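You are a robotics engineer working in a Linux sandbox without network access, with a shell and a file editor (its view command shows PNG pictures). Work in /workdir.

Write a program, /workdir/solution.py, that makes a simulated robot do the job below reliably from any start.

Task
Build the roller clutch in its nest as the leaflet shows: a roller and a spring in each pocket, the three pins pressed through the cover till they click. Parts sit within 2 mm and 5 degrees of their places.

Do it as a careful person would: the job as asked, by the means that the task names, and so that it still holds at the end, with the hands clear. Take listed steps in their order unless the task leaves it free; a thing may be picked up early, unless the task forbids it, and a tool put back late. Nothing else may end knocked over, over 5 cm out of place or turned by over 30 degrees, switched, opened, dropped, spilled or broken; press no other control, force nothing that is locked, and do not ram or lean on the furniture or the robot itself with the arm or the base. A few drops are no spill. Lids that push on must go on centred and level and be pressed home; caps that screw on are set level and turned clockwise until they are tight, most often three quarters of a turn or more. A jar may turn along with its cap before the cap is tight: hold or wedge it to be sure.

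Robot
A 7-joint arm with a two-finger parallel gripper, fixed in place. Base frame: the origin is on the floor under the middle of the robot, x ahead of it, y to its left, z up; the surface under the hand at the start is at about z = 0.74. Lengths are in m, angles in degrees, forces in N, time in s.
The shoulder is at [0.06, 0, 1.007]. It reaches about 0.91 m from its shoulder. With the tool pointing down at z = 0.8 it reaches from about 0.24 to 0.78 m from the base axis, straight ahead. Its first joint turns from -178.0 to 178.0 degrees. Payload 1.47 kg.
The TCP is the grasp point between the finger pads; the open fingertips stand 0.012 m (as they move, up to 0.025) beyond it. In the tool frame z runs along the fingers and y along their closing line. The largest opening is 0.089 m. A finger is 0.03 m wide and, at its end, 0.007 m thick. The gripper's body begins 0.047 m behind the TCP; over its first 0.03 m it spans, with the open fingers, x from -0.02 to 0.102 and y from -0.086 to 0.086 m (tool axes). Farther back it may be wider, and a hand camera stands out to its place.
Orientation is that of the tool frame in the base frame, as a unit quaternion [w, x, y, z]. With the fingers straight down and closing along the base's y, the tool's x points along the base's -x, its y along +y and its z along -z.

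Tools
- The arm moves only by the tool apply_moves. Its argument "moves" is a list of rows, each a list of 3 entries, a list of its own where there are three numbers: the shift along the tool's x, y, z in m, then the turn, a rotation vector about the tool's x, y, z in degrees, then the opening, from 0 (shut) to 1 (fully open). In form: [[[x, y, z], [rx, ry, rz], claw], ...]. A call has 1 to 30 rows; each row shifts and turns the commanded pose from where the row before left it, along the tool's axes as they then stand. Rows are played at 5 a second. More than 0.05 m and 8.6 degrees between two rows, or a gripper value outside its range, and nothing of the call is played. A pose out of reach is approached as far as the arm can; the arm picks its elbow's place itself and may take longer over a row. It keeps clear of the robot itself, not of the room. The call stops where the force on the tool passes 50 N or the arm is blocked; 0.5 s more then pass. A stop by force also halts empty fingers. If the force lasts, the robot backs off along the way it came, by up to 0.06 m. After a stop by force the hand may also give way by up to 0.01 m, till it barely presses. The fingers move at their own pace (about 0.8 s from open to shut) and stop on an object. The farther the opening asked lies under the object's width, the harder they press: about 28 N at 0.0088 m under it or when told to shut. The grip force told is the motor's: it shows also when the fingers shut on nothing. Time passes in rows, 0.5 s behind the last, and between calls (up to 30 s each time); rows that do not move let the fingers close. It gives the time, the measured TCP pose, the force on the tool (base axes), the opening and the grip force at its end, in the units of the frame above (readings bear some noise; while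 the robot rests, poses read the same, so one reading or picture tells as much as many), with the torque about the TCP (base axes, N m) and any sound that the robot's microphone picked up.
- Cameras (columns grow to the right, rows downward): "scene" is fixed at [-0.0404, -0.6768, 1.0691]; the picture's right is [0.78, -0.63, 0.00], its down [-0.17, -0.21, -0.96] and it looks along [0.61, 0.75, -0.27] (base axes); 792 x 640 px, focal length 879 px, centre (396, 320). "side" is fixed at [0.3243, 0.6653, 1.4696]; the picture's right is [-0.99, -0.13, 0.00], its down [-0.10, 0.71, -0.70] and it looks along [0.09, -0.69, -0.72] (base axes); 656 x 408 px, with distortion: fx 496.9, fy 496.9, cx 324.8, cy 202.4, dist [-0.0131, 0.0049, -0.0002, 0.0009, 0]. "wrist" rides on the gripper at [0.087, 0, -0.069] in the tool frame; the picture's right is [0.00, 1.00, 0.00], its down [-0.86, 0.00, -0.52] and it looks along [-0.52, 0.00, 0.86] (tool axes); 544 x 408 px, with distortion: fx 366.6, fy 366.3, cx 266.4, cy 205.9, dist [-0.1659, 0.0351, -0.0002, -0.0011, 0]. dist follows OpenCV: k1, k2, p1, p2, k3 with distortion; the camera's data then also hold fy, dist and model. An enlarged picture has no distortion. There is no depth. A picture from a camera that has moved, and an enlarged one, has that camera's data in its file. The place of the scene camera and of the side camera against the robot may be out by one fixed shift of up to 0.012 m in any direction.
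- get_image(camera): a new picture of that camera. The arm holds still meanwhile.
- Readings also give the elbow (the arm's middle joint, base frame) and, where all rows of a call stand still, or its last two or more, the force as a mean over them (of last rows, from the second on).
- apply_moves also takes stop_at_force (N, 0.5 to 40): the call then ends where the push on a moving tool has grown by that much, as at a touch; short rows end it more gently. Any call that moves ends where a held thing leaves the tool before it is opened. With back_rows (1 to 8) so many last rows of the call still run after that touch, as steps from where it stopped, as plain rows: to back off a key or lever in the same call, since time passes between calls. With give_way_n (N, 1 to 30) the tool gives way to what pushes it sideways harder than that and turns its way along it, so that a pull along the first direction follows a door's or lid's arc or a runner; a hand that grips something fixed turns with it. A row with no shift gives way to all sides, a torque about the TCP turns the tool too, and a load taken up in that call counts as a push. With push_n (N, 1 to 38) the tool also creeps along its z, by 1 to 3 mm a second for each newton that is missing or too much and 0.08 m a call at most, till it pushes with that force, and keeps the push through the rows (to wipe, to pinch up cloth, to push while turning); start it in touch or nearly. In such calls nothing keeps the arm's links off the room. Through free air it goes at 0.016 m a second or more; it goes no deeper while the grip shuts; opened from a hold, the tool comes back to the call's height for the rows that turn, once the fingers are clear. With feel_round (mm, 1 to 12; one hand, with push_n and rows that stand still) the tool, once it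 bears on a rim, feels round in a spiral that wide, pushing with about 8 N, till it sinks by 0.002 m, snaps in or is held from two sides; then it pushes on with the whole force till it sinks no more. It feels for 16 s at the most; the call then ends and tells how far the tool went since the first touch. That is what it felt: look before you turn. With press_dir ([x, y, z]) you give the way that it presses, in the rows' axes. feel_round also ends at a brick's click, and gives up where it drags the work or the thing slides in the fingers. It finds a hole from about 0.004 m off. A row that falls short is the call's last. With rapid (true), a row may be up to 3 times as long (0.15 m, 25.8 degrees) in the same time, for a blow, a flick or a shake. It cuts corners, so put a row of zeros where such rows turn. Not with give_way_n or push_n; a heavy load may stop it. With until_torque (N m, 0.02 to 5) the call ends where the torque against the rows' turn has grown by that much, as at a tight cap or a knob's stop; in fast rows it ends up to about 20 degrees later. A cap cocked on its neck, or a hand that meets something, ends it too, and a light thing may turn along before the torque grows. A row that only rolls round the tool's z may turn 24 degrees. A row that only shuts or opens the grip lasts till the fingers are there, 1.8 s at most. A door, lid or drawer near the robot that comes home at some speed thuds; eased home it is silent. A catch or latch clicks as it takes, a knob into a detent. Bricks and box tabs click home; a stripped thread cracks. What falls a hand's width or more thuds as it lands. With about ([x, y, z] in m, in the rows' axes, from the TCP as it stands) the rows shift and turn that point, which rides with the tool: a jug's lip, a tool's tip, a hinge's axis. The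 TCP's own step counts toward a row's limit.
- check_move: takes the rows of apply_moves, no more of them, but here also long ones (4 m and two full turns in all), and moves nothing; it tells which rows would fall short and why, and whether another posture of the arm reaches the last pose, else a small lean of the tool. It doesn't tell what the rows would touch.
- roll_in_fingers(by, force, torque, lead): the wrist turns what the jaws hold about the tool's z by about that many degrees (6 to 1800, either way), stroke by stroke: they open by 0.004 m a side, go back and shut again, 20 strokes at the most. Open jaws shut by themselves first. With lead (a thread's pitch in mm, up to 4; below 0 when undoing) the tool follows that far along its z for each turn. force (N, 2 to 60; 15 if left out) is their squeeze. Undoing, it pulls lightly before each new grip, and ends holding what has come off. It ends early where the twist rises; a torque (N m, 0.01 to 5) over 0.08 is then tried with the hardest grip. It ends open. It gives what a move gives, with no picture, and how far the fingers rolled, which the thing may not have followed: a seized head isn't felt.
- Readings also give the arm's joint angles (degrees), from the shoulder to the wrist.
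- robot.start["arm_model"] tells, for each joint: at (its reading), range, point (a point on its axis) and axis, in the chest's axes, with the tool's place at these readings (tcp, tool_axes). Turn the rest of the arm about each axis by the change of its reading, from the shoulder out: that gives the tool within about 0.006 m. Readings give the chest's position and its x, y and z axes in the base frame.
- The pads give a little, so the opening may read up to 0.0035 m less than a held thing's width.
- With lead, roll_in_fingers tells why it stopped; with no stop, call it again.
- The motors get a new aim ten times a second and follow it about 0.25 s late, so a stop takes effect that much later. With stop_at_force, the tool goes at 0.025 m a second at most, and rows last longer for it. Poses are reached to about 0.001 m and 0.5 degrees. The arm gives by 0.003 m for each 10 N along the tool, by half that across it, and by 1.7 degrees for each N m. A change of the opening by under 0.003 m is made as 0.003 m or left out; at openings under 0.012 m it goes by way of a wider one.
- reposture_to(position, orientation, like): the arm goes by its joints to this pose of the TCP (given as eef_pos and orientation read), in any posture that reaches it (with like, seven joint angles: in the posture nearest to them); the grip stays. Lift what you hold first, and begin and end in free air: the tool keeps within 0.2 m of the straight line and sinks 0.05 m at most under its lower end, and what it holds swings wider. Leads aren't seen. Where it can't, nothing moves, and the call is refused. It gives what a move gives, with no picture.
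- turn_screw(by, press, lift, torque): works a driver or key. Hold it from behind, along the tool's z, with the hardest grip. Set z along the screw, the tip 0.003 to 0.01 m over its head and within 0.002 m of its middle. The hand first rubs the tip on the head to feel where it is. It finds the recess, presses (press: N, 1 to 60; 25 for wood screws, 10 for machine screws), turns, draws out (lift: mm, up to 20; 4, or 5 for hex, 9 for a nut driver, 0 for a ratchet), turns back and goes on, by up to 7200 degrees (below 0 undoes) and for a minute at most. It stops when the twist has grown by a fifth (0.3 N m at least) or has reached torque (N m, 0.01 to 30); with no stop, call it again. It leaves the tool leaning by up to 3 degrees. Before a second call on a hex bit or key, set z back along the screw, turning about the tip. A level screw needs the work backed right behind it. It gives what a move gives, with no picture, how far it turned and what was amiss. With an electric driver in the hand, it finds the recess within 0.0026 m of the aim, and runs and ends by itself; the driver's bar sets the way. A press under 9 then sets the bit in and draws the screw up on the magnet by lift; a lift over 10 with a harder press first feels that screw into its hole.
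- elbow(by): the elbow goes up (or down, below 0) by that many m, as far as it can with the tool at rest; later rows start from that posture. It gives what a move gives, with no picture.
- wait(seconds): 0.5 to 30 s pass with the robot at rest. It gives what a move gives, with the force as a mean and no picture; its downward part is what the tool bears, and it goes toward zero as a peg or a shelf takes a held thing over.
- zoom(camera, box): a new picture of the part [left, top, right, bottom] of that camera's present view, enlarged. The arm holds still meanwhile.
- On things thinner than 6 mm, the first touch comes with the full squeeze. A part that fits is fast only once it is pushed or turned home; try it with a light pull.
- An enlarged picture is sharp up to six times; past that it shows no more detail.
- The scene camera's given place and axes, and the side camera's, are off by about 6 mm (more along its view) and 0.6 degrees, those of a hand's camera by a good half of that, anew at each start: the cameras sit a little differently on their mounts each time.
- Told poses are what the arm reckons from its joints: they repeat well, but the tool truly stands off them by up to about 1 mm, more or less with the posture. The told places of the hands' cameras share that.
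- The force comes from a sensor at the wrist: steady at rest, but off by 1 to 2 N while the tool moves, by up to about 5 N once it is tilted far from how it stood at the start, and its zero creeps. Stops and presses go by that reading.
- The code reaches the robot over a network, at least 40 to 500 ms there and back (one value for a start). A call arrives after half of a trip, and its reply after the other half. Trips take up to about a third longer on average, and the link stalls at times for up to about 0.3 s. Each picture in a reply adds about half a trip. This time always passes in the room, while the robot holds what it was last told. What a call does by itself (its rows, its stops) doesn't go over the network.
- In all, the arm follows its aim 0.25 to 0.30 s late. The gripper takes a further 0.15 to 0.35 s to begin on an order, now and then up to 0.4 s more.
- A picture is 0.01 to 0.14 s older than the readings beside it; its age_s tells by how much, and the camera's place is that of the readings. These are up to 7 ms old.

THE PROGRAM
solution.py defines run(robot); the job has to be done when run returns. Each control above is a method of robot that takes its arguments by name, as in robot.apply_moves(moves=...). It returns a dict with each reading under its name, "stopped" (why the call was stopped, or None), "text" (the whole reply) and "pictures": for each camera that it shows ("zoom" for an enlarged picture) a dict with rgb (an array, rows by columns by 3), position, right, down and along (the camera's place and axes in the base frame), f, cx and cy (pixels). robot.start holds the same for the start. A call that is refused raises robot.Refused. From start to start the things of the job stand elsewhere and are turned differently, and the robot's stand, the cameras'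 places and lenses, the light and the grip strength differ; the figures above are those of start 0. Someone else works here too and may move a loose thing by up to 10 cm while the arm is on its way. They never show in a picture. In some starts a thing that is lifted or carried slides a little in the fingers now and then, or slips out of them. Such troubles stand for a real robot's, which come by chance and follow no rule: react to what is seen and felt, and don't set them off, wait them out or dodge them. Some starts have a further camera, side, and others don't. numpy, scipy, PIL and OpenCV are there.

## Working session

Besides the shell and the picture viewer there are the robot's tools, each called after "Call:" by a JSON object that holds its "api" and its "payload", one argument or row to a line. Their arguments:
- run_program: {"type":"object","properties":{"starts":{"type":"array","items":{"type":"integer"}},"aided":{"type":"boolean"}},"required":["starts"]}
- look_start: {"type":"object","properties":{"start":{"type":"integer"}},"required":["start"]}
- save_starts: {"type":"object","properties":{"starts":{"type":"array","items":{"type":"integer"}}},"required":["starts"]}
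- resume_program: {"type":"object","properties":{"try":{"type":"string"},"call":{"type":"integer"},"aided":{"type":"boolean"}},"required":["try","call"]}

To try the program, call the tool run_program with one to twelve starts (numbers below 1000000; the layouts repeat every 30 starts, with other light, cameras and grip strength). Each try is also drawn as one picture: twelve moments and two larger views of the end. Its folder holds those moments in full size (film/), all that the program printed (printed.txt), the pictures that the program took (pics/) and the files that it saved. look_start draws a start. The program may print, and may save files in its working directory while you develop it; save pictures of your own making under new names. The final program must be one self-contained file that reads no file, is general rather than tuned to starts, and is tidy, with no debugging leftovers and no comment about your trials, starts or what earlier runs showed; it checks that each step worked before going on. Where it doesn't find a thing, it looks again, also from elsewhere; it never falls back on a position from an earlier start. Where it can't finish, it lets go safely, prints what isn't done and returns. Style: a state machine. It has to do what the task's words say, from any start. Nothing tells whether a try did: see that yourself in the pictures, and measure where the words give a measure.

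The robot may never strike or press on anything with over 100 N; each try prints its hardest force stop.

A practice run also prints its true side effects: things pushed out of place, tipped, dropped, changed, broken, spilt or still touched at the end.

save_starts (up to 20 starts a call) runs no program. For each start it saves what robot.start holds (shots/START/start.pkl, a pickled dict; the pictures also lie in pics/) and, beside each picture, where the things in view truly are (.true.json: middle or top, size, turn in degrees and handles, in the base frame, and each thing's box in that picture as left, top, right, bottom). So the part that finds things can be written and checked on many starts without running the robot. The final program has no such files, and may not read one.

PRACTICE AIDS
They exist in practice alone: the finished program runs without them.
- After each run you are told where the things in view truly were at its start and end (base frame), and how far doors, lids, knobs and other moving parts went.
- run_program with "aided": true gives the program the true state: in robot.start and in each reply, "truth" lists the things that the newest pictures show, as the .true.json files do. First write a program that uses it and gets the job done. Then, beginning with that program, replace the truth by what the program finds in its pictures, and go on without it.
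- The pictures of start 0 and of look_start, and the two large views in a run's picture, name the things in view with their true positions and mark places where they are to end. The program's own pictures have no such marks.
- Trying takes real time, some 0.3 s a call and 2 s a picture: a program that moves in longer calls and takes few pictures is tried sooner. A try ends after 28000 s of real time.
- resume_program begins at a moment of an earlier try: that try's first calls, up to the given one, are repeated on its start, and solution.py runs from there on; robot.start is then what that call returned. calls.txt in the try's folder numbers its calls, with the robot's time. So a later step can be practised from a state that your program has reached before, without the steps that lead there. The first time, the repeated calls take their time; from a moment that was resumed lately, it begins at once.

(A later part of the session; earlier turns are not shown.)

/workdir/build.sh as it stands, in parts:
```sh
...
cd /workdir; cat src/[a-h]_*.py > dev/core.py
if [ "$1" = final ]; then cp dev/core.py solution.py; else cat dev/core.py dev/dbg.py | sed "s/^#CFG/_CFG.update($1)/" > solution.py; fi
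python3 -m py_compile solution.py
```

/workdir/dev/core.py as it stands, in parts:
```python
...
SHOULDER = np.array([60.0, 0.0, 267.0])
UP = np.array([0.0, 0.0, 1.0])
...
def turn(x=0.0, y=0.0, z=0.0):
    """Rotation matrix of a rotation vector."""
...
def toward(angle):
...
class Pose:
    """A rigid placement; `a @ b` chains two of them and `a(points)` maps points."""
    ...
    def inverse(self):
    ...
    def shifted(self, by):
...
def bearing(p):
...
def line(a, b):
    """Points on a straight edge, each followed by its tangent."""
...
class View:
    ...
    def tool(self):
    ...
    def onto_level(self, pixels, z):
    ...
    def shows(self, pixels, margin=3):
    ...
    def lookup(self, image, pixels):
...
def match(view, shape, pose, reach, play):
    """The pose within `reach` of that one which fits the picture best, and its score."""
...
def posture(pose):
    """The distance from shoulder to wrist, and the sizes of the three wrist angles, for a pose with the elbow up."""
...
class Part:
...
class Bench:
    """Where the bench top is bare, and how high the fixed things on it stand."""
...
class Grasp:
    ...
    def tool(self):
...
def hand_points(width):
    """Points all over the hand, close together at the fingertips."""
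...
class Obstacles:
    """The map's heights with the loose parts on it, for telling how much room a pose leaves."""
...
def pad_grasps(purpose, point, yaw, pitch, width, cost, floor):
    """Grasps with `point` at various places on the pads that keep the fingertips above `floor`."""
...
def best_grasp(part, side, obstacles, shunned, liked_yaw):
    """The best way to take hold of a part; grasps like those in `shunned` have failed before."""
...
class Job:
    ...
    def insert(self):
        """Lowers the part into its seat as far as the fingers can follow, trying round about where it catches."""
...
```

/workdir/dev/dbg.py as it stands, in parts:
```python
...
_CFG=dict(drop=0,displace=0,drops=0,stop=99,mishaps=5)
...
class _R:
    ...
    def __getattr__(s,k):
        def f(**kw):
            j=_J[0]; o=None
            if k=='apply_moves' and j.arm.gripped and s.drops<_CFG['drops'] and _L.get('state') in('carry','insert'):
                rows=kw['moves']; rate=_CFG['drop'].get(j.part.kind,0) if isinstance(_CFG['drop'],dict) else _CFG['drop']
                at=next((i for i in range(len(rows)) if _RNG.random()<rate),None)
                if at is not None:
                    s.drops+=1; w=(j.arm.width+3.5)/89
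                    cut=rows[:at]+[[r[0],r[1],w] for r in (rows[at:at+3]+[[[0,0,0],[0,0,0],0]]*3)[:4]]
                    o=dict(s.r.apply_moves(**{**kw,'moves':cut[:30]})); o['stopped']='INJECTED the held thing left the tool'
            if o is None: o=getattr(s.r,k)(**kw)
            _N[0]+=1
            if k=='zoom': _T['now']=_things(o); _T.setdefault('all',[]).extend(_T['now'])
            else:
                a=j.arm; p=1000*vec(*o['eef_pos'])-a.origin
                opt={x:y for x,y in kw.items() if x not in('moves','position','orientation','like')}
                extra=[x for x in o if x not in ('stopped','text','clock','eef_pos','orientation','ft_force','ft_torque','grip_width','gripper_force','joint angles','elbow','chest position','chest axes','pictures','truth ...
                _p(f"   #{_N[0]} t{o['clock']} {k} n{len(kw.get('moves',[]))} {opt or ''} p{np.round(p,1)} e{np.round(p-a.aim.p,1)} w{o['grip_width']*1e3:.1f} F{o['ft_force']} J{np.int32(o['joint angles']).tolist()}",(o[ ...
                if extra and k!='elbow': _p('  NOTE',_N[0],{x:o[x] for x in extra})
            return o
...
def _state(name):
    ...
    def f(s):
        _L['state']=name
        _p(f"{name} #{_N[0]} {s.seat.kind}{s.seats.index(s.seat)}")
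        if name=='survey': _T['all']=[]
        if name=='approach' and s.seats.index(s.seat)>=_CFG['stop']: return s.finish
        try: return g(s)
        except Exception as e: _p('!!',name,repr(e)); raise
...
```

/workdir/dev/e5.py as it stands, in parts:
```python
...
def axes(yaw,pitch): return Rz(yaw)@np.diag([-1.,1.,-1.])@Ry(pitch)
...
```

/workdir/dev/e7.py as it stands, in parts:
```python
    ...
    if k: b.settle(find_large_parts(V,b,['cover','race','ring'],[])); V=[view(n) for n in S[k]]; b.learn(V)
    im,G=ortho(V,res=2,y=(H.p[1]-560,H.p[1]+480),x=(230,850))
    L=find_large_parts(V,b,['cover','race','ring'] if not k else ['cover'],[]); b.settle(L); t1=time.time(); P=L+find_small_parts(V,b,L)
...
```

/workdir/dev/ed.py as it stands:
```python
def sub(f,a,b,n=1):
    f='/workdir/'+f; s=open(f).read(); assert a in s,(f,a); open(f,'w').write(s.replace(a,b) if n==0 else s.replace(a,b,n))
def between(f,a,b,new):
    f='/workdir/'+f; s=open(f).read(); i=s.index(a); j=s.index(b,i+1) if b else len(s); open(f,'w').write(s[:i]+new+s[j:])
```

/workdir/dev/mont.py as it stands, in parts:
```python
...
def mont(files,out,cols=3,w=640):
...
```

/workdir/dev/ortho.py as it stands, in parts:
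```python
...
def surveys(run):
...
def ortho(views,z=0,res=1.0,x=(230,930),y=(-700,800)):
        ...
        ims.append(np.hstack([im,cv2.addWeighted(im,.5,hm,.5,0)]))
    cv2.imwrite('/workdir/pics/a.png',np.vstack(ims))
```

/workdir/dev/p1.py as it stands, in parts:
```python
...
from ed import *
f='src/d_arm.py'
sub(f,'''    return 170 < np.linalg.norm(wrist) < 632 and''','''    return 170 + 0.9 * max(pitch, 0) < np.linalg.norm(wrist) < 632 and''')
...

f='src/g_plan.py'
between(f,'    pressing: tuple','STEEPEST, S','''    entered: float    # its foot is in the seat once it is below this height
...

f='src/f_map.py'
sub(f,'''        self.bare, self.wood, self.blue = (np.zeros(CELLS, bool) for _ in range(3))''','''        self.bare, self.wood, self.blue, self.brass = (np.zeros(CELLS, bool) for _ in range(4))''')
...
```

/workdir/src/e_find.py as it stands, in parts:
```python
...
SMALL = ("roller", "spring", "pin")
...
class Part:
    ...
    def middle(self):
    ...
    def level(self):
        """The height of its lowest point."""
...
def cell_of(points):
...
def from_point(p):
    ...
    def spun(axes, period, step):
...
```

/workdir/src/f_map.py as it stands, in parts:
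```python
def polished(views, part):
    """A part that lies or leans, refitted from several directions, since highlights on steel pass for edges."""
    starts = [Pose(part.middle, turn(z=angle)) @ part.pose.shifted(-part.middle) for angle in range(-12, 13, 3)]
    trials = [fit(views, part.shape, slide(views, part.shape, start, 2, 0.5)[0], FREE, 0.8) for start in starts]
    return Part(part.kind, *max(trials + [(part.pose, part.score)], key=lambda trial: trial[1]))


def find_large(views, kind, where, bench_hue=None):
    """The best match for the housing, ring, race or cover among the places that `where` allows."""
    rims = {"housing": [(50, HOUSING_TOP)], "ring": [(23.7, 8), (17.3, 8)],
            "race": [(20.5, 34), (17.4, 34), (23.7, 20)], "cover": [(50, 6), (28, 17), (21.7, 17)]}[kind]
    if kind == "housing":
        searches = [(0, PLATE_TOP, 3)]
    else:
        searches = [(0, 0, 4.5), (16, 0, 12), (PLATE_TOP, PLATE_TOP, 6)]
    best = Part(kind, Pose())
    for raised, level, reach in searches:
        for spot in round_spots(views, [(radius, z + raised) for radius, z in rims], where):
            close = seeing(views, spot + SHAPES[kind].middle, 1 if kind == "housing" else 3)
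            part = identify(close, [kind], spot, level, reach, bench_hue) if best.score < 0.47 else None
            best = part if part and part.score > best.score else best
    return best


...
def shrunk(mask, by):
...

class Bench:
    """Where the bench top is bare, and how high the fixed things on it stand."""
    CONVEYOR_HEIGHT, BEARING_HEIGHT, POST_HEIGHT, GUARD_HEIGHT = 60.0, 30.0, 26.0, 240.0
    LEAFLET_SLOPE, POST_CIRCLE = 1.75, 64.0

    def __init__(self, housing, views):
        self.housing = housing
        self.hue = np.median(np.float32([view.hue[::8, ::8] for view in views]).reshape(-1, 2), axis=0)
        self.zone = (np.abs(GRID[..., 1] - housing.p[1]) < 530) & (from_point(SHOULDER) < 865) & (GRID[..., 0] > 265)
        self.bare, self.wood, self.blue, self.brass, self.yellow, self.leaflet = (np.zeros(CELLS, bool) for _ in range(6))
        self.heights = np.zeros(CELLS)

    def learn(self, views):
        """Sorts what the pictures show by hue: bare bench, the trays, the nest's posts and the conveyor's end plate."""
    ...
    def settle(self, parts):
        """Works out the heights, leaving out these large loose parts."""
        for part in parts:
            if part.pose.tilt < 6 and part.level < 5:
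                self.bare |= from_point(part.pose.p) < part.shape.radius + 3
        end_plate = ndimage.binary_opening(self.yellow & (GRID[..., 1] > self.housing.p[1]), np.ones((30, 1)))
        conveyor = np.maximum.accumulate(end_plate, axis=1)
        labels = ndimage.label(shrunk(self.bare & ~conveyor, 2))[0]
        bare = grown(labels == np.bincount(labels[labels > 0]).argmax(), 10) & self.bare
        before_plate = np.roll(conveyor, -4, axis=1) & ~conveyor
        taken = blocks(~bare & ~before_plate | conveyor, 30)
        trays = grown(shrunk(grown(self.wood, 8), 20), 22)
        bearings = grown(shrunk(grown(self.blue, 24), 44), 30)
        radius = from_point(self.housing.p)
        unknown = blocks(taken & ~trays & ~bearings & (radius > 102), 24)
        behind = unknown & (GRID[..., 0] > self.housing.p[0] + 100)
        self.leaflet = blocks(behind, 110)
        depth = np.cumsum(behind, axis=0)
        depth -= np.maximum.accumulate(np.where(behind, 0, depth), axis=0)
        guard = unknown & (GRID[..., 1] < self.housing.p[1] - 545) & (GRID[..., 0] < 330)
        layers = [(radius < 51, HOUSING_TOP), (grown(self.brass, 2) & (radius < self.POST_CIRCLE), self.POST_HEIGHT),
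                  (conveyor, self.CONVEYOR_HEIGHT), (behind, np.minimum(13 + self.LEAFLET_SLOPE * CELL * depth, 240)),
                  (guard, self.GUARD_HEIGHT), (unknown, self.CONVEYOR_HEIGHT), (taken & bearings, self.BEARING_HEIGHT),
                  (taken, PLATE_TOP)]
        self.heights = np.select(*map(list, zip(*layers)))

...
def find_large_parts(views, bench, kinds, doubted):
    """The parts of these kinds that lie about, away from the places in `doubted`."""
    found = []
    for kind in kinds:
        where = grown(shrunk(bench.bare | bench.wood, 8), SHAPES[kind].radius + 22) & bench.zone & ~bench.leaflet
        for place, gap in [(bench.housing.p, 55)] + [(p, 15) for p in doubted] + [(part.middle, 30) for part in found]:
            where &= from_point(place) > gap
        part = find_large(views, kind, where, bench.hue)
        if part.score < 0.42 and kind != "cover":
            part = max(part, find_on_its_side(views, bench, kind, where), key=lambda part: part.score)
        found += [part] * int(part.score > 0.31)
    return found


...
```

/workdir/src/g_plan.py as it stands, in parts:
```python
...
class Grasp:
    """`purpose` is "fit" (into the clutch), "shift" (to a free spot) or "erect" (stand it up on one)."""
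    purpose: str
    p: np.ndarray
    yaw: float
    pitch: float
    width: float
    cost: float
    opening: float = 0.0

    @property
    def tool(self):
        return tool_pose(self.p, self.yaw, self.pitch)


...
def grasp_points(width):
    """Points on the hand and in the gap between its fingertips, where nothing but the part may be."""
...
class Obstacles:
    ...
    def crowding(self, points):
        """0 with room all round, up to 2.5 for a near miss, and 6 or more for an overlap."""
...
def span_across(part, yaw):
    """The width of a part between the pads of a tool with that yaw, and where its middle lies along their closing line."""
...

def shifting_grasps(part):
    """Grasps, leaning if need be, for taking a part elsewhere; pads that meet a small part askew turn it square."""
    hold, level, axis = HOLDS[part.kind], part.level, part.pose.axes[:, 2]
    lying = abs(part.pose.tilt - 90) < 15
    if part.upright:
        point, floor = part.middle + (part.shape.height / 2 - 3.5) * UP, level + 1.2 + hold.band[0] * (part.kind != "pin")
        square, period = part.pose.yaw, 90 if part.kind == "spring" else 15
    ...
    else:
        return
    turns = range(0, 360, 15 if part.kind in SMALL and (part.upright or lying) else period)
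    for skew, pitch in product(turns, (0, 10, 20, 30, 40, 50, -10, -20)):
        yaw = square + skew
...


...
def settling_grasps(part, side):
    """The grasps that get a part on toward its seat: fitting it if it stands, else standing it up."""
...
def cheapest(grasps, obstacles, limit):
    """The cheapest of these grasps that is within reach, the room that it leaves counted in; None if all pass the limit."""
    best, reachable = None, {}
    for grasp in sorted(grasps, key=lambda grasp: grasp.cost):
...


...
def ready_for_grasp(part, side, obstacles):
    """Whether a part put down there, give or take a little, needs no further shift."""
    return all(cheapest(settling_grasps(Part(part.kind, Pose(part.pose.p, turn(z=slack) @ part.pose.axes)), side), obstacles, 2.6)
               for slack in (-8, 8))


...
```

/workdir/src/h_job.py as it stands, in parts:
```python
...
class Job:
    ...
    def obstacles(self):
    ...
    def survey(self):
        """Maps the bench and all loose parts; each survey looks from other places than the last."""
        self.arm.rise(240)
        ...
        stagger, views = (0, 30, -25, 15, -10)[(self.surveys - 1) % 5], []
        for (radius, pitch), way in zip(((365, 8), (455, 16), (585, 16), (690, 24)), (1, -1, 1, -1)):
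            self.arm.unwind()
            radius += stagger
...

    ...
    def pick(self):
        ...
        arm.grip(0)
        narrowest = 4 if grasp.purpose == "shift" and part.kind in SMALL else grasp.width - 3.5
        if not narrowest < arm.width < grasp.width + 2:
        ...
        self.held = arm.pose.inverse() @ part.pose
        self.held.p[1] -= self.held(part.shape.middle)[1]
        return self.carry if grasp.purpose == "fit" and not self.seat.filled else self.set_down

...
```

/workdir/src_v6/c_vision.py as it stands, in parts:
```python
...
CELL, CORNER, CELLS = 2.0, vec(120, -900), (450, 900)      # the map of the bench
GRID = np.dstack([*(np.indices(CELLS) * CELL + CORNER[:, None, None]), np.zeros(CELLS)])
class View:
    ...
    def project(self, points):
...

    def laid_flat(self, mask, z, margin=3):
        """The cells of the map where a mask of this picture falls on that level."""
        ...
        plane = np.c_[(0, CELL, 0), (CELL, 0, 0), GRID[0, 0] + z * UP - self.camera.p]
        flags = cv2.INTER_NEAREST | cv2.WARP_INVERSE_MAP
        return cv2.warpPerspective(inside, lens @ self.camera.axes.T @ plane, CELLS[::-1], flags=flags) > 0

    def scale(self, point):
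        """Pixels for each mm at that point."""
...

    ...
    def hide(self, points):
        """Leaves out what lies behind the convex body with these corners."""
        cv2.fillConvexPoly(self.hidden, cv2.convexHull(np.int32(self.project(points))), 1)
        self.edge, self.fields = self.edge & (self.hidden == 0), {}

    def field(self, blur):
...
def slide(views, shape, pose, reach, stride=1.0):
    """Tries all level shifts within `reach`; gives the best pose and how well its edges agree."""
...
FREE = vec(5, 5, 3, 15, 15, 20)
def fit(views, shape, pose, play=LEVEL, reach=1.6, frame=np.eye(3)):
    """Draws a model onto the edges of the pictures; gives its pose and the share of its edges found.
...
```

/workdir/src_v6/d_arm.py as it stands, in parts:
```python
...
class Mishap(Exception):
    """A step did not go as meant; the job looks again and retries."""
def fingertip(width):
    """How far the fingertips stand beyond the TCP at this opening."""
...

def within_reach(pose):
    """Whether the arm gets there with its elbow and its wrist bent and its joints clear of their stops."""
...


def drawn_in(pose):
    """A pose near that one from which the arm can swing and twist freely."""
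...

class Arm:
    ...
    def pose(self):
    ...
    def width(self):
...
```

View /workdir/pics/b.png

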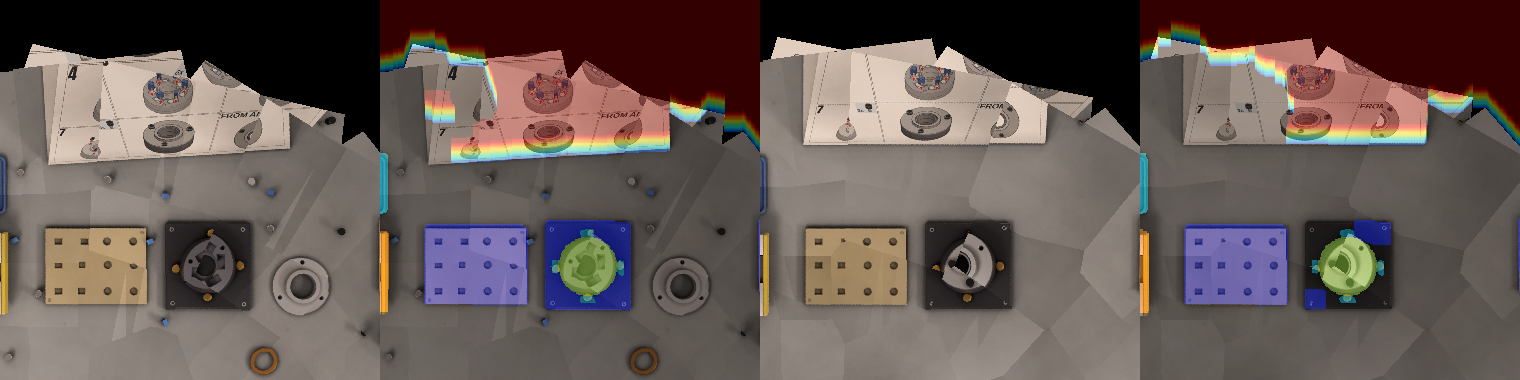

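```bash
cd /workdir/dev && cat > e19.py <<'EOF'
from ortho import *
import glob
seen=set()
for d in sorted(glob.glob('/workdir/runs/018*')+glob.glob('/workdir/runs/02[34]*'))[::-1]:
    run=d.split('/')[-1]; s=run.split('start')[1]
    if s in seen: continue
    seen.add(s)
    T,H,view,S=surveys(run); V=[view(n) for n in S[0]]; b=Bench(H,V)
    Bn=[];Pp=[];Ne=[]
    for v in V:
        g=np.dstack(np.meshgrid(np.arange(4,v.size[0],8),np.arange(4,v.size[1],8))).reshape(-1,2).astype(float)
        w=v.onto_level(g,0); L=np.float32(v.lookup(v.light,g)); hue=np.float32(v.lookup(v.hue,g))-b.hue; ev=v.lookup(v.even,g)&v.shows(g)
        ok=ev&(abs(hue[:,0])<0.017)&(abs(hue[:,1])<0.04)
        m=ok&(w[:,0]<H.p[0]+170)&(np.hypot(*(w-H.p)[:,:2].T)>110)&(abs(w[:,1]-H.p[1])<330)&(w[:,0]>330)
        if m.sum()>100: Bn.append(np.percentile(L[m],[2,50,98]))
        m=ev&(w[:,0]>H.p[0]+240)&(abs(w[:,1]-H.p[1]-50)<120)
        if m.sum()>100: Pp.append([*np.percentile(L[m],[20,50]),*np.median(hue[m],axis=0),ok[m].mean()])
        m=ev&(np.abs(w-H.p)[:,:2].max(1)<70)&(np.hypot(*(w-H.p)[:,:2].T)>75)
        if m.sum()>10: Ne.append([np.median(L[m]),ok[m].mean()])
    Bn,Pp,Ne=map(np.array,(Bn,Pp,Ne))
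    print(s,'bench lo',Bn[:,0].min().round(2),'med',Bn[:,1].min().round(2),np.median(Bn[:,1]).round(2),Bn[:,1].max().round(2),'hi',Bn[:,2].max().round(2),'| paper',Pp[:,1].min().round(2),Pp[:,1].max().round(2),np.median(Pp[:,2:4],axis=0),Pp[:,4].max().round(2),'| nest',Ne[:,0].max().round(2),Ne[:,1].max().round(2))
EOF
python3 e19.py
```

```text
24 bench lo 4.16 med 4.59 4.85 4.97 hi 5.28 | paper 5.13 5.28 [ 0.   -0.05] 0.49 | nest 3.94 0.03
23 bench lo 4.1 med 4.45 4.68 4.81 hi 5.3 | paper 5.0 5.17 [ 0.   -0.06] 0.05 | nest 3.67 0.2
22 bench lo 4.23 med 4.66 4.95 5.17 hi 5.45 | paper 4.42 5.31 [ 0.   -0.07] 0.29 | nest 4.28 0.02
20 bench lo 4.29 med 4.96 5.03 5.2 hi 5.46 | paper 4.86 5.44 [-0.   -0.03] 1.0 | nest 4.11 0.06
1 bench lo 4.11 med 4.81 4.96 5.15 hi 5.49 | paper 5.35 5.38 [ 0.   -0.06] 0.3 | nest 4.02 0.01
29 bench lo 4.26 med 4.67 4.89 5.15 hi 5.49 | paper 5.2 5.32 [ 0.   -0.06] 0.06 | nest 4.05 0.05
27 bench lo 3.99 med 4.91 5.08 5.18 hi 5.42 | paper 4.77 5.43 [-0.   -0.03] 0.74 | nest 4.16 0.06
26 bench lo 3.83 med 4.74 4.96 5.12 hi 5.5 | paper 5.27 5.35 [-0.   -0.07] 0.06 | nest 4.02 0.07
25 bench lo 4.51 med 4.84 5.07 5.25 hi 5.44 | paper 5.41 5.46 [-0.   -0.07] 0.06 | nest 4.29 0.12
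15 bench lo 4.22 med 4.55 4.86 5.05 hi 5.4 | paper 4.45 5.27 [-0.   -0.07] 0.33 | nest 4.03 0.16
6 bench lo 4.5 med 4.8 5.11 5.38 hi 5.42 | paper 5.31 5.48 [-0.   -0.07] 0.03 | nest 4.25 0.14
19 bench lo 4.39 med 4.71 5.03 5.22 hi 5.3 | paper 5.43 5.45 [-0.   -0.07] 0.06 | nest 4.25 0.05
18 bench lo 4.09 med 4.79 4.98 5.06 hi 5.44 | paper 5.15 5.42 [ 0.   -0.07] 0.05 | nest 4.0 0.05
17 bench lo 4.26 med 4.75 4.94 5.06 hi 5.37 | paper 4.96 5.27 [-0.   -0.06] 0.07 | nest 4.18 0.0
16 bench lo 3.62 med 4.83 5.03 5.11 hi 5.22 | paper 5.32 5.45 [-0.   -0.06] 0.07 | nest 4.07 0.04
14 bench lo 4.16 med 4.67 4.86 5.0 hi 5.26 | paper 5.23 5.27 [-0.   -0.06] 0.21 | nest 3.85 0.01
12 bench lo 4.27 med 4.58 4.85 5.07 hi 5.28 | paper 5.04 5.42 [-0.   -0.08] 0.04 | nest 3.99 0.01
11 bench lo 4.24 med 4.7 4.89 5.17 hi 5.44 | paper 4.87 5.32 [-0.   -0.06] 0.24 | nest 4.03 0.04
```

```bash
cd /workdir && cat > /tmp/t.py <<'EOF'
import sys; sys.path.insert(0,'/workdir/dev')
from core import *
np.set_printoptions(precision=0,suppress=True,linewidth=150)
part=Part('pin',Pose((816.4,-425.1,0)))
for pitch in (40,50,60,70):
    gs=list(pad_grasps('shift',part.middle+9*UP,bearing(part.middle),pitch,12,0,1.2))
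    sp=[(posture(g.tool)[0],g.cost,g.p) for g in gs]
    b=min(sp,key=lambda s:s[0]); c=min(sp,key=lambda s:s[1]); g=gs[0]
    print(pitch,len(gs),b,c,np.array(posture(g.tool)),np.array(posture(g.tool.shifted(60*UP))),g.tool(hand_points(22))[:,2].min())
EOF
python3 /tmp/t.py; grep -h "^   #" runs/0[12]*/log.txt | python3 -c "
import sys,re
J=[int(re.search(r'J\[(.*?)\]',l)[1].split(',')[3]) for l in sys.stdin if 'J[' in l]
J.sort(); print(J[:10],J[-5:])"
cat > dev/e20.py <<'EOF'
from ortho import *
import glob
from mont import mont
seen=set(); ims=[]
for d in sorted(glob.glob('/workdir/runs/01[4-8]*')+glob.glob('/workdir/runs/02[34]*'))[::-1]:
    run=d.split('/')[-1]; s=run.split('start')[1]
    if s in seen: continue
    try: T,H,view,S=surveys(run); V=[view(n) for n in S[0]]
    except Exception as e: continue
    seen.add(s)
    im,G=ortho(V,res=2.6,y=(H.p[1]-450,H.p[1]+550),x=(620,940)); cv2.putText(im,f'{s} {H.p[0]:.0f} {H.p[1]:.0f}',(2,14),0,0.5,(0,255,255)); ims.append(im)
mont(ims,'/workdir/pics/a.png',4,385); print(seen)
EOF
cd dev; python3 e20.py
```

```text
40 38 (np.float64(632.8502135679986), 0.88, array([ 795., -413.,   31.])) (np.float64(643.734133144887), 0.0, array([ 805., -419.,   37.])) [642.   0.  21.   0.] [636.   0.  24.   0.] 9.969845488140319
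50 31 (np.float64(621.9611801457568), 0.8200000000000001, array([ 797., -414.,   31.])) (np.float64(627.8684243523852), 0.0, array([ 803., -417.,   35.])) [625.   0.   1.   0.] [616.   0.   4.   0.] 8.311486849643487
60 29 (np.float64(669.7996202446125), 0.8200000000000001, array([ 796., -413.,   27.])) (np.float64(675.5550510467872), 0.0, array([ 801., -416.,   32.])) [673.   0.  13.   0.] [672.   0.  19.   0.] 7.053854509510572
70 28 (np.float64(643.7702025502683), 0.79, array([ 796., -414.,   26.])) (np.float64(647.5664804486368), 0.0, array([ 800., -416.,   29.])) [645. 180.   6. 180.] [640. 180.   4. 180.] 6.235160990003845
[22, 23, 39, 43, 43, 44, 44, 45, 46, 46] [179, 180, 181, 181, 181]
{'3', '22', '20', '18', '17', '27', '2', '26', '8', '15', '11', '9', '19', '14', '6', '29', '1', '25', '5', '23', '12', '24', '16'}
```

View /workdir/pics/a.png

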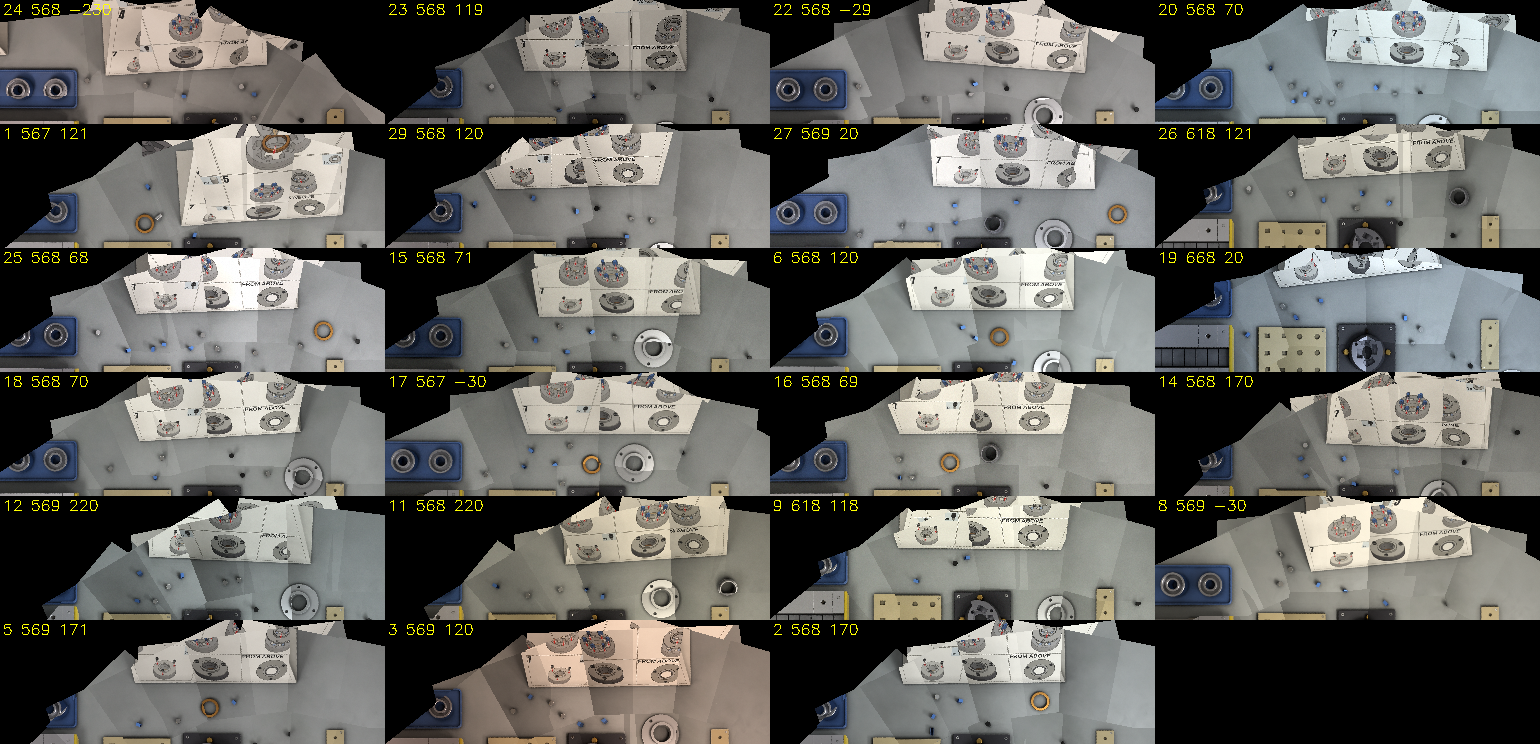

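```bash
cd /workdir && sed -n '/^pick #30[0-9] spring9/,/^approach/p' runs/024_start24/log.txt | sed 's/J\[.*\]//' | cut -c1-170 | head -16; cat > /tmp/e.py <<'EOF'
import sys; sys.path.insert(0,'/workdir/dev')
from ed import *
between('src/c_vision.py','    def laid_flat','    def scale','''    def on_map(self, image, z):
        """An image of this picture's size, laid on that level of the map."""
        lens = np.array([(self.f, 0, self.centre[0]), (0, self.f, self.centre[1]), (0, 0, 1)])
        plane = np.c_[(0, CELL, 0), (CELL, 0, 0), GRID[0, 0] + z * UP - self.camera.p]
        return cv2.warpPerspective(image, lens @ self.camera.axes.T @ plane, CELLS[::-1], flags=cv2.INTER_NEAREST | cv2.WARP_INVERSE_MAP)

    def laid_flat(self, mask, z, margin=3):
        """The cells of the map where a mask of this picture falls on that level."""
        inside = np.zeros_like(self.hidden)
        inside[margin:-margin, margin:-margin] = (mask & (self.hidden == 0))[margin:-margin, margin:-margin]
        return self.on_map(inside, z) > 0

''')
F='src/f_map.py'
sub(F,'class Bench:','''def find_leaflet(views, housing):
    """The heights of the leaflet, found by its lower edge: a long, straight step from the bench to brighter paper."""
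    half_width, slope = 210.0, 1.75
    seen, step = np.zeros(CELLS, bool), np.zeros(CELLS, bool)
    for view in views:
        light, shown = view.on_map(np.float32(view.light), 0), shrunk(view.laid_flat(True, 0), 8)
        seen |= shown
        step |= shown & (np.roll(light, -1, 0) - np.roll(light, 2, 0) > 0.2) & (np.roll(light, -4, 0) - np.roll(light, 4, 0) > 0.1)
    votes = np.float32(2 * step - 1) * (seen & (GRID[..., 0] > housing.p[0] + 85))
    trials = []
    for yaw in np.arange(-20, 20, 0.5):
        stroke = np.zeros((111, 221), np.float32)
        reach = np.int32(half_width / CELL * toward(yaw + 90)[1::-1])
        tally = cv2.filter2D(votes, -1, cv2.line(stroke, (110, 55) - reach, (110, 55) + reach, 1))
        trials.append((tally.max(), Pose(GRID.reshape(-1, 3)[tally.argmax()], turn(z=yaw))))
    tally, edge = max(trials, key=lambda trial: trial[0])
    behind, beside, _ = np.moveaxis(edge.inverse()(GRID), 2, 0)
    return (tally > 50) * (np.abs(beside) < half_width + 6) * (behind > -4) * np.clip(13 + slope * (behind + 2), 13, 265)


class Bench:''')
sub(F,'LEAFLET_SLOPE, POST_CIRCLE = 1.75, 64.0','POST_CIRCLE, NEST_HALF_SIDE = 64.0, 74.0')
sub(F,'''        self.bare, self.wood, self.blue, self.brass, self.yellow, self.leaflet = (np.zeros(CELLS, bool) for _ in range(6))
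''','''        self.leaflet = find_leaflet(views, housing)
        self.bare, self.wood, self.blue, self.brass, self.yellow = (np.zeros(CELLS, bool) for _ in range(5))
''')
sub(F,'''        end_plate = ndimage''','''        self.bare &= (self.leaflet == 0) & (np.abs(GRID - self.housing.p).max(2) > self.NEST_HALF_SIDE)
        end_plate = ndimage''')
between(F,'        behind = unknown &','        guard = unknown','''        behind = unknown & (GRID[..., 0] > self.housing.p[0] + 100)
        depth = CELL * ndimage.distance_transform_edt(behind)
''')
sub(F,'(conveyor, self.CONVEYOR_HEIGHT), (behind, np.minimum(13 + self.LEAFLET_SLOPE * CELL * depth, 240)),',
 '(conveyor, self.CONVEYOR_HEIGHT), (self.leaflet > 0, self.leaflet), (behind, np.minimum(13 + 2 * depth, 240)),')
sub(F,'& bench.zone & ~bench.leaflet','& bench.zone & (bench.leaflet == 0)')
sub(F,'from_point(SHOULDER) < 865','from_point(SHOULDER) < 890')
between('src/d_arm.py','def within_reach','def drawn_in','''def strain(pose):
    """0 where the arm gets there with its joints bent and clear of their stops, a few more near full stretch, else infinite."""
    span, fifth, sixth, seventh = posture(pose)
    possible = 215 < span < 646 and fifth < 110 and sixth > 14 and seventh < 130 + 0.4 * (180 - pose.tilt)
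    return max(span - 632, 0) / 4 if possible else np.inf


def within_reach(pose):
    return strain(pose) == 0


''')
G='src/g_plan.py'
between(G,'    best, reachable = None','    return best\n','''    best, strains = None, {}
    for grasp in sorted(grasps, key=lambda grasp: grasp.cost):
        if grasp.cost >= limit:
            break
        attitude = grasp.yaw, grasp.pitch
        if attitude not in strains:
            strains[attitude] = max(strain(grasp.tool), strain(grasp.tool.shifted(60 * UP)))
        for spare, extra in ((10, 0), (5, 0.5)) if grasp.cost + strains[attitude] < limit else ():
            opening = max(round(grasp.width) + spare, 14)
            lift = grasp.tool.axes[:, 2] * (fingertip(grasp.width) - fingertip(opening))
            cost = grasp.cost + strains[attitude] + extra + obstacles.crowding(grasp.tool(grasp_points(opening)) + lift)
            if cost < limit:
                best, limit, grasp.opening = grasp, cost, opening
''')
sub(G,'(0, 10, 20, 30, 40, 50, -10, -20)','(0, 10, 20, 30, 37, 43, 50, -10, -20)')
sub(G,'def shifting_grasps','''def squared(part, yaw, width):
    """The pose into which pads with that yaw have turned a small part, told by their width."""
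    def misfit(angle):
        return abs(span_across(part.spun(angle), yaw)[0] - 0.3 - width) + abs(angle) / 60

    return part.spun(min(range(-75, 76, 5), key=misfit)).pose


def shifting_grasps''')
sub('src/e_find.py','''    @property
    def upright''','''    def spun(self, angle):
        """The same part turned about the vertical through its middle."""
        return Part(self.kind, Pose(self.middle, turn(z=angle)) @ self.pose.shifted(-self.middle))

    @property
    def upright''')
sub(F,'''    starts = [Pose(part.middle, turn(z=angle)) @ part.pose.shifted(-part.middle) for angle in range(-12, 13, 3)]
    trials = [fit(views, part.shape, slide(views, part.shape, start, 2, 0.5)[0], FREE, 0.8) for start in starts]
''','''    starts = [slide(views, part.shape, part.spun(angle).pose, 2, 0.5)[0] for angle in range(-12, 13, 3)]
    trials = [fit(views, part.shape, start, FREE, 0.8) for start in starts]
''')
sub(G,'cheapest(settling_grasps(Part(part.kind, Pose(part.pose.p, turn(z=slack) @ part.pose.axes)), side), obstacles, 2.6)\n               for slack in (-8, 8))','cheapest(settling_grasps(part.spun(slack), side), obstacles, 2.6) for slack in (-8, 8))')
H='src/h_job.py'
between(H,'        narrowest = 4 if','        self.held.p[1] -=','''        turnable = grasp.purpose == "shift" and part.kind in SMALL
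        if not (4 if turnable else grasp.width - 3.5) < arm.width < grasp.width + 2:
            raise Mishap(f"the fingers closed to {arm.width:.1f} mm, not on the {part.kind}")
        self.shunned.pop()
        arm.gripped = arm.width
        self.held = arm.pose.inverse() @ (squared(part, grasp.yaw, arm.width) if turnable else part.pose)
''')
sub(H,'''        for (radius, pitch), way in zip(((365, 8), (455, 16), (585, 16), (690, 24)), (1, -1, 1, -1)):
''','''        rings = [(365, 8), (455, 16), (585, 16), (690, 24)] + [(690, 36)] * (self.surveys % 2 == 0)
        for (radius, pitch), way in zip(rings, (1, -1, 1, -1, 1)):
''')
sub(H,'"""Maps the bench and all loose parts; each survey looks from other places than the last."""','"""Maps the bench and all loose parts; each survey looks from other places than the last, every second farther out."""')
EOF
python3 /tmp/e.py && ./build.sh && python3 dev/lint.py; cat > dev/e20.py <<'EOF'
from ortho import *
import glob,time
from mont import mont
seen=set(); ims=[]
for d in sorted(glob.glob('/workdir/runs/01[4-8]*')+glob.glob('/workdir/runs/02[34]*'))[::-1]:
    run=d.split('/')[-1]; s=run.split('start')[1]
    if s in seen: continue
    try: T,H,view,S=surveys(run); V=[view(n) for n in S[0]]
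    except Exception as e: continue
    seen.add(s); t=time.time(); L=find_leaflet(V,H); t=time.time()-t
    im,G=ortho(V,res=2.6,y=(H.p[1]-450,H.p[1]+550),x=(620,940)); cv2.putText(im,f'{s} {t:.1f}',(2,14),0,0.5,(0,255,255))
    m=np.uint8(L[cell_of(G)]>0); im[(m-cv2.erode(m,np.ones((3,3),np.uint8)))>0]=(0,0,255); ims.append(im)
mont(ims,'/workdir/pics/a.png',4,385); print(seen)
EOF
cd dev; python3 e20.py
```

```text
pick #307 spring9
   #308 t463.5 apply_moves n8 {'rapid': True} p[616.5  92.3  88.8] e[ 0.7 -0.2  0.3] w22.8 F[0.3, -0.4, -0.1]  
   #309 t469.6 apply_moves n27 {'stop_at_force': 4} p[616.1  92.2  37.2] e[ 0.3 -0.3 -0.3] w22.8 F[0.3, -0.3, -0.2]  
   #310 t471.5 apply_moves n3  p[616.1  92.2  37.2] e[ 0.3 -0.3 -0.3] w8.8 F[0.4, -0.4, -0.1]  
set_down #310 spring9
   #311 t476.2 apply_moves n20 {'rapid': False} p[684.1  58.3  48.5] e[-0.2 -0.6 -0.7] w8.8 F[0.3, -0.2, -0.1]  
  held exp[11.88  0.03 37.15] dfoot[-9.13  0.98  0.1 ] dmid[-6.21  0.91  0.55] rot[ -0.04 -17.89  -2.46] s0.35 true[ 1.3 -0.6 -2.7] t2
   #313 t479.4 apply_moves n11 {'rapid': False} p[682.1  59.6  47. ] e[0.1 0.  0.2] w8.8 F[-0.1, -0.4, -0.3]  
   #314 t480.6 apply_moves n3 {'rapid': False} p[682.5  59.8  39.7] e[ 0.5  0.2 -0. ] w8.8 F[0.1, -0.4, -0.3]  
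   #315 t483.1 apply_moves n9 {'stop_at_force': 2} p[681.6  59.7  31.4] e[-0.4  0.1 -0.4] w8.8 F[0.1, -0.4, -0.1]  
   #316 t484.4 apply_moves n3  p[681.6  59.7  31.4] e[-0.4  0.1 -0.4] w8.8 F[0.1, -0.4, 0.0]  
   #317 t486.3 apply_moves n3  p[681.6  59.7  31.4] e[-0.4  0.1 -0.4] w10.5 F[0.1, -0.4, 0.0]  
   #318 t487.9 apply_moves n3  p[681.6  59.7  31.4] e[-0.4  0.1 -0.4] w15.6 F[0.1, -0.3, -0.1]  
   #319 t489.0 apply_moves n2 {'rapid': False} p[681.5  59.5  56.5] e[-0.5 -0.1 -0.3] w15.6 F[0.0, -0.5, -0.2]  
approach #319 spring9
undefined {'trouble'}
unused {'__call__', '_', '__matmul__'}
attrs? set()
long [260, 863, 1441]
{'16', '9', '27', '22', '6', '24', '14', '3', '19', '23', '2', '8', '20', '25', '12', '11', '18', '17', '15', '1', '26', '5', '29'}
```

View /workdir/pics/a.png

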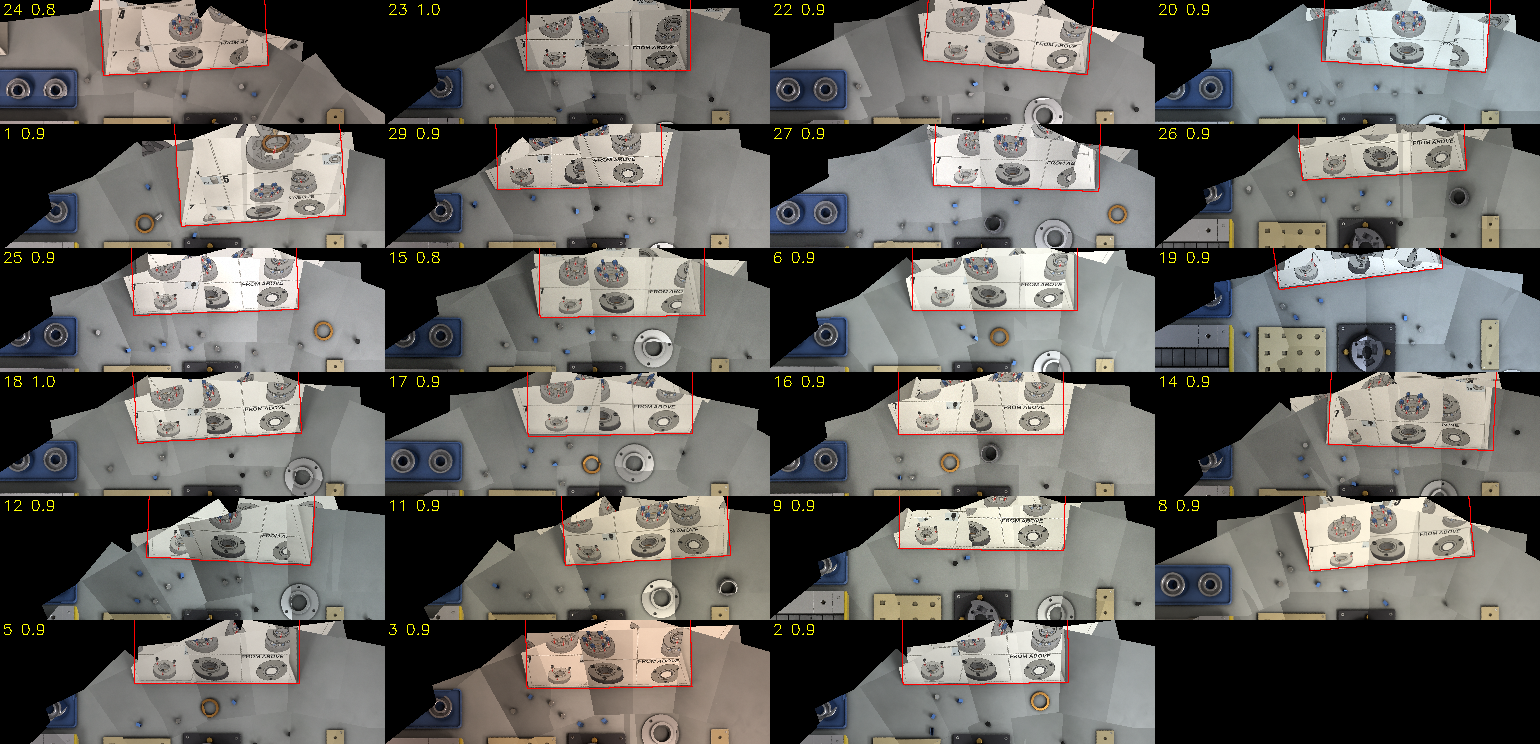

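```bash
cd /workdir && cat > /tmp/e.py <<'EOF'
import sys; sys.path.insert(0,'/workdir/dev')
from ed import *
F='src/f_map.py'
between(F,'def find_leaflet','    seen, step =','''def find_leaflet(views, housing, half_width):
    """The middle of the leaflet's lower edge, a long, straight step from the bench to brighter paper; far off if there is none."""
''')
sub(F,"    trials = []\n    for yaw in np.arange(-20","    trials = [(50, Pose((2000, 0, 0)))]\n    for yaw in np.arange(-20")
between(F,'    tally, edge = max(','class Bench','''    return max(trials, key=lambda trial: trial[0])[1]


''')
sub(F,'POST_CIRCLE, NEST_HALF_SIDE = 64.0, 74.0','POST_CIRCLE, NEST_HALF_SIDE, LEAFLET_HALF_WIDTH, LEAFLET_SLOPE = 64.0, 74.0, 210.0, 1.75')
sub(F,'''        self.leaflet = find_leaflet(views, housing)
''','''        edge = find_leaflet(views, housing, self.LEAFLET_HALF_WIDTH)
        behind, beside, _ = np.moveaxis(edge.inverse()(GRID), 2, 0)
        self.leaflet = (np.abs(beside) < self.LEAFLET_HALF_WIDTH + 6) * (behind > -4) * np.clip(16 + self.LEAFLET_SLOPE * behind, 13, 265)
        self.sheet = edge([(x, y * self.LEAFLET_HALF_WIDTH, x * self.LEAFLET_SLOPE) for x in range(8, 150, 10) for y in (-1, 0, 1)])
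''')
sub(F,'''        for view in views:
            greenness''','''        for view in views:
            view.hide(self.sheet)
            greenness''')
sub('src/c_vision.py','''        cv2.fillConvexPoly(self.hidden, cv2.convexHull(np.int32(self.project(points))), 1)
        self.edge, self.fields = self.edge & (self.hidden == 0), {}
''','''        ahead = points[(points - self.camera.p) @ self.camera.axes[:, 2] > 10]
        if len(ahead):
            cv2.fillConvexPoly(self.hidden, cv2.convexHull(np.int32(self.project(ahead))), 1)
            self.edge, self.fields = self.edge & (self.hidden == 0), {}
''')
sub('src/c_vision.py','''        return cv2.warpPerspective(image, lens @ self.camera.axes.T @ plane, CELLS[::-1], flags=cv2.INTER_NEAREST | cv2.WARP_INVERSE_MAP)
''','''        flags = cv2.INTER_NEAREST | cv2.WARP_INVERSE_MAP
        return cv2.warpPerspective(image, lens @ self.camera.axes.T @ plane, CELLS[::-1], flags=flags)
''')
EOF
python3 /tmp/e.py && ./build.sh && python3 dev/lint.py; cd dev; sed -i 's/x=(230,850)/x=(230,950)/' e7.py; python3 e7.py 024_start24 024_start24:3 024_start20 023_start27; cat > /tmp/t.py <<'EOF'
import sys; sys.path.insert(0,'/workdir/dev')
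from ortho import *
import time
T,H,view,S=surveys('024_start24'); V=[view(n) for n in S[0]]; b=Bench(H,V); b.learn(V); b.settle(find_large_parts(V,b,['cover','race','ring'],[]))
for k in (0,1):
    if k: V=[view(n) for n in S[k]]; b.learn(V); b.settle([])
    part=Part('pin',Pose((816.4,-425.1,0))); t=time.time()
    print(best_grasp(part,1,Obstacles(b,[]),[],0),time.time()-t)
EOF
python3 /tmp/t.py
```

```text
undefined {'trouble'}
unused {'__call__', '__matmul__', '_'}
attrs? set()
long [860, 865, 887, 888, 1445]
024_start24 5+20s true: co49 ra51 ri65 sp73 sp70 sp63 ro58 pi56 ro54 ro52 sp51 ro51 sp50 ro50 ro49 sp43 
   other: pi(630,-456,14)t0:62 pi(816,-427,12)t0:52 ro(743,89,9)t0:31
   missed
024_start24:3 15+11s true: 
   other: pi(819,-439,13)t179:78 pi(816,-428,11)t0:59
024_start20 5+17s true: co63 ra48 ri64 sp73 sp71 sp70 sp60 sp56 ro53 pi53 sp52 ro50 ro49 ro45 ro45 ro43 
   other: pi(484,20,15)t0:54 pi(527,-221,14)t0:48 ro(528,-233,7)t0:23 pi(489,37,12)t35:22
   missed
023_start27 5+17s true: co62 ra61 ri65 sp76 sp74 sp69 sp67 sp66 sp63 ro59 ro59 ro53 pi51 ro50 ro50 ro49 
   other: pi(522,-183,14)t0:65 pi(582,-65,13)t0:52 ro(366,137,9)t0:26
   missed
Grasp(purpose='shift', p=array([ 792.78, -418.77,   30.86]), yaw=np.float64(345.0), pitch=43, width=11.999999999999943, cost=np.float64(5.049157194711495), opening=17) 0.2656524181365967
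Grasp(purpose='shift', p=array([ 796.51, -419.77,   33.55]), yaw=np.float64(345.0), pitch=50, width=11.999999999999943, cost=np.float64(5.113935669786071), opening=17) 0.26164698600769043
```

```bash
cd /workdir && cat > dev/slips.py <<'EOF'
import re,glob,numpy as np
for f in sorted(glob.glob('/workdir/runs/0*/log.txt')):
    A=open(f).read().splitlines(); H=None; last=None; cur=''
    for i,l in enumerate(A):
        g=re.match(r'  housing \[\s*(\S+)\s+(\S+)\s*\]',l)
        if g: H=np.array([float(g[1]),float(g[2])])
        g=re.match(r'   #(\d+) t(\S+) .* p\[(.*?)\] e.* w(\S+) F.*J\[.*?\] ?(.*)',l)
        if g: last=(float(g[2]),np.array([float(x) for x in g[3].split()]),g[4],g[5])
        g=re.match(r'(carry|set_down) #\d+ (\w+)',l)
        if g: p0=last; cur=g[2]
        if l.startswith('!!') and 'slipped' in l and 'INJ' not in last[3] and H is not None:
            print(f.split('/')[-2],cur,l.split()[1],f'dt{last[0]-p0[0]:.1f} moved{np.linalg.norm(last[1][:2]-p0[1][:2]):.0f} up{last[1][2]-p0[1][2]:.0f} toH{np.linalg.norm(last[1][:2]-H):.0f} w{last[2]}',last[3][:50])
EOF
python3 dev/slips.py
```

```text
014_start11 cover14 carry dt3.0 moved196 up72 toH0 w0.0 stopped in row 10: the held thing left the tool; t
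014_start8 spring11 set_down dt2.2 moved1 up12 toH155 w3.2 
016_start1 roller6 carry dt2.3 moved79 up108 toH85 w0.0 stopped in row 8: the held thing left the tool; th
016_start1 roller6 set_down dt1.5 moved0 up50 toH140 w0.0 stopped in row 4: the held thing left the tool; th
016_start18 spring12 carry dt2.9 moved193 up72 toH87 w0.0 stopped in row 10: the held thing left the tool; t
016_start18 spring12 set_down dt2.3 moved8 up12 toH211 w0.0 stopped in row 7: the held thing left the tool; th
016_start8 race1 carry dt1.8 moved34 up59 toH376 w0.0 stopped in row 4: the held thing left the tool; th
018_start1 race1 carry dt2.5 moved168 up57 toH1 w18.7 stopped in row 10: the held thing left the tool; t
018_start12 roller3 set_down dt3.9 moved241 up59 toH267 w0.0 stopped in row 17: the held thing left the tool; t
018_start18 spring10 carry dt3.5 moved207 up58 toH80 w0.0 stopped in row 14: the held thing left the tool; t
023_start1 pin15 carry dt3.1 moved203 up62 toH85 w0.0 stopped in row 13: the held thing left the tool; t
023_start22 roller5 set_down dt2.7 moved256 up74 toH327 w0.0 stopped in row 11: the held thing left the tool; t
023_start23 spring13 carry dt2.1 moved33 up52 toH119 w0.0 stopped in row 7: the held thing left the tool; th
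023_start25 roller2 set_down dt3.6 moved286 up30 toH335 w0.0 stopped in row 14: the held thing left the tool; t
023_start25 roller2 carry dt3.6 moved255 up56 toH84 w0.0 stopped in row 14: the held thing left the tool; t
024_start1 roller6 carry dt1.7 moved39 up72 toH85 w0.0 stopped in row 5: the held thing left the tool; th
024_start1 roller7 carry dt2.1 moved112 up55 toH84 w0.0 stopped in row 7: the held thing left the tool; th
024_start24 spring12 carry dt2.0 moved76 up55 toH85 w0.0 stopped in row 8: the held thing left the tool; th
```

```bash
cd /workdir && cat > /tmp/e.py <<'EOF'
import sys; sys.path.insert(0,'/workdir/dev')
from ed import *
D='dev/dbg.py'
between(D,"            if k=='apply_moves' and j.arm.gripped and s.drops","                if at is not None:","""            if k=='apply_moves' and j.arm.gripped and s.drops<_CFG['drops'] and _L.pop('fresh',0):
                rows=kw['moves']; rate=_CFG['drop'].get(j.part.kind,0) if isinstance(_CFG['drop'],dict) else _CFG['drop']
                n=len(rows); rate*=_L.setdefault('n'+j.part.kind,0)<_CFG.get('each',9)
                at=_RNG.randrange(int(n*_CFG.get('late',0.3)),n-1) if _RNG.random()<rate else None
                _L['n'+j.part.kind]+=at is not None
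""")
sub(D,"        _L['state']=name\n","        _L['state']=name; _L['fresh']=name=='carry'\n        if name=='approach' and _CFG.get('skip') and s.seat.kind in('roller','spring'):\n            for x in s.seats[2:14]: x.filled=x.felt=True\n            return s.choose\n")
sub(D,"if x not in ('stopped',","if x not in ('stops so far','stopped',")
EOF
python3 /tmp/e.py && cat build.sh && ./build.sh "drop=dict(ring=1,race=1,cover=1),drops=3,each=1,late=0.4,skip=1,stop=15,mishaps=5,seed=1" && grep -n "_CFG.update\|^_CFG" solution.py
```

```text
#!/bin/sh
# build.sh final | build.sh ["drop=0.02,drops=3"]
cd /workdir; cat src/[a-h]_*.py > dev/core.py
if [ "$1" = final ]; then cp dev/core.py solution.py; else cat dev/core.py dev/dbg.py | sed "s/^#CFG/_CFG.update($1)/" > solution.py; fi
python3 -m py_compile solution.py
1875:_CFG=dict(drop=0,displace=0,drops=0,stop=99,mishaps=5)
1876:_CFG.update(drop=dict(ring=1,race=1,cover=1),drops=3,each=1,late=0.4,skip=1,stop=15,mishaps=5,seed=1)
```

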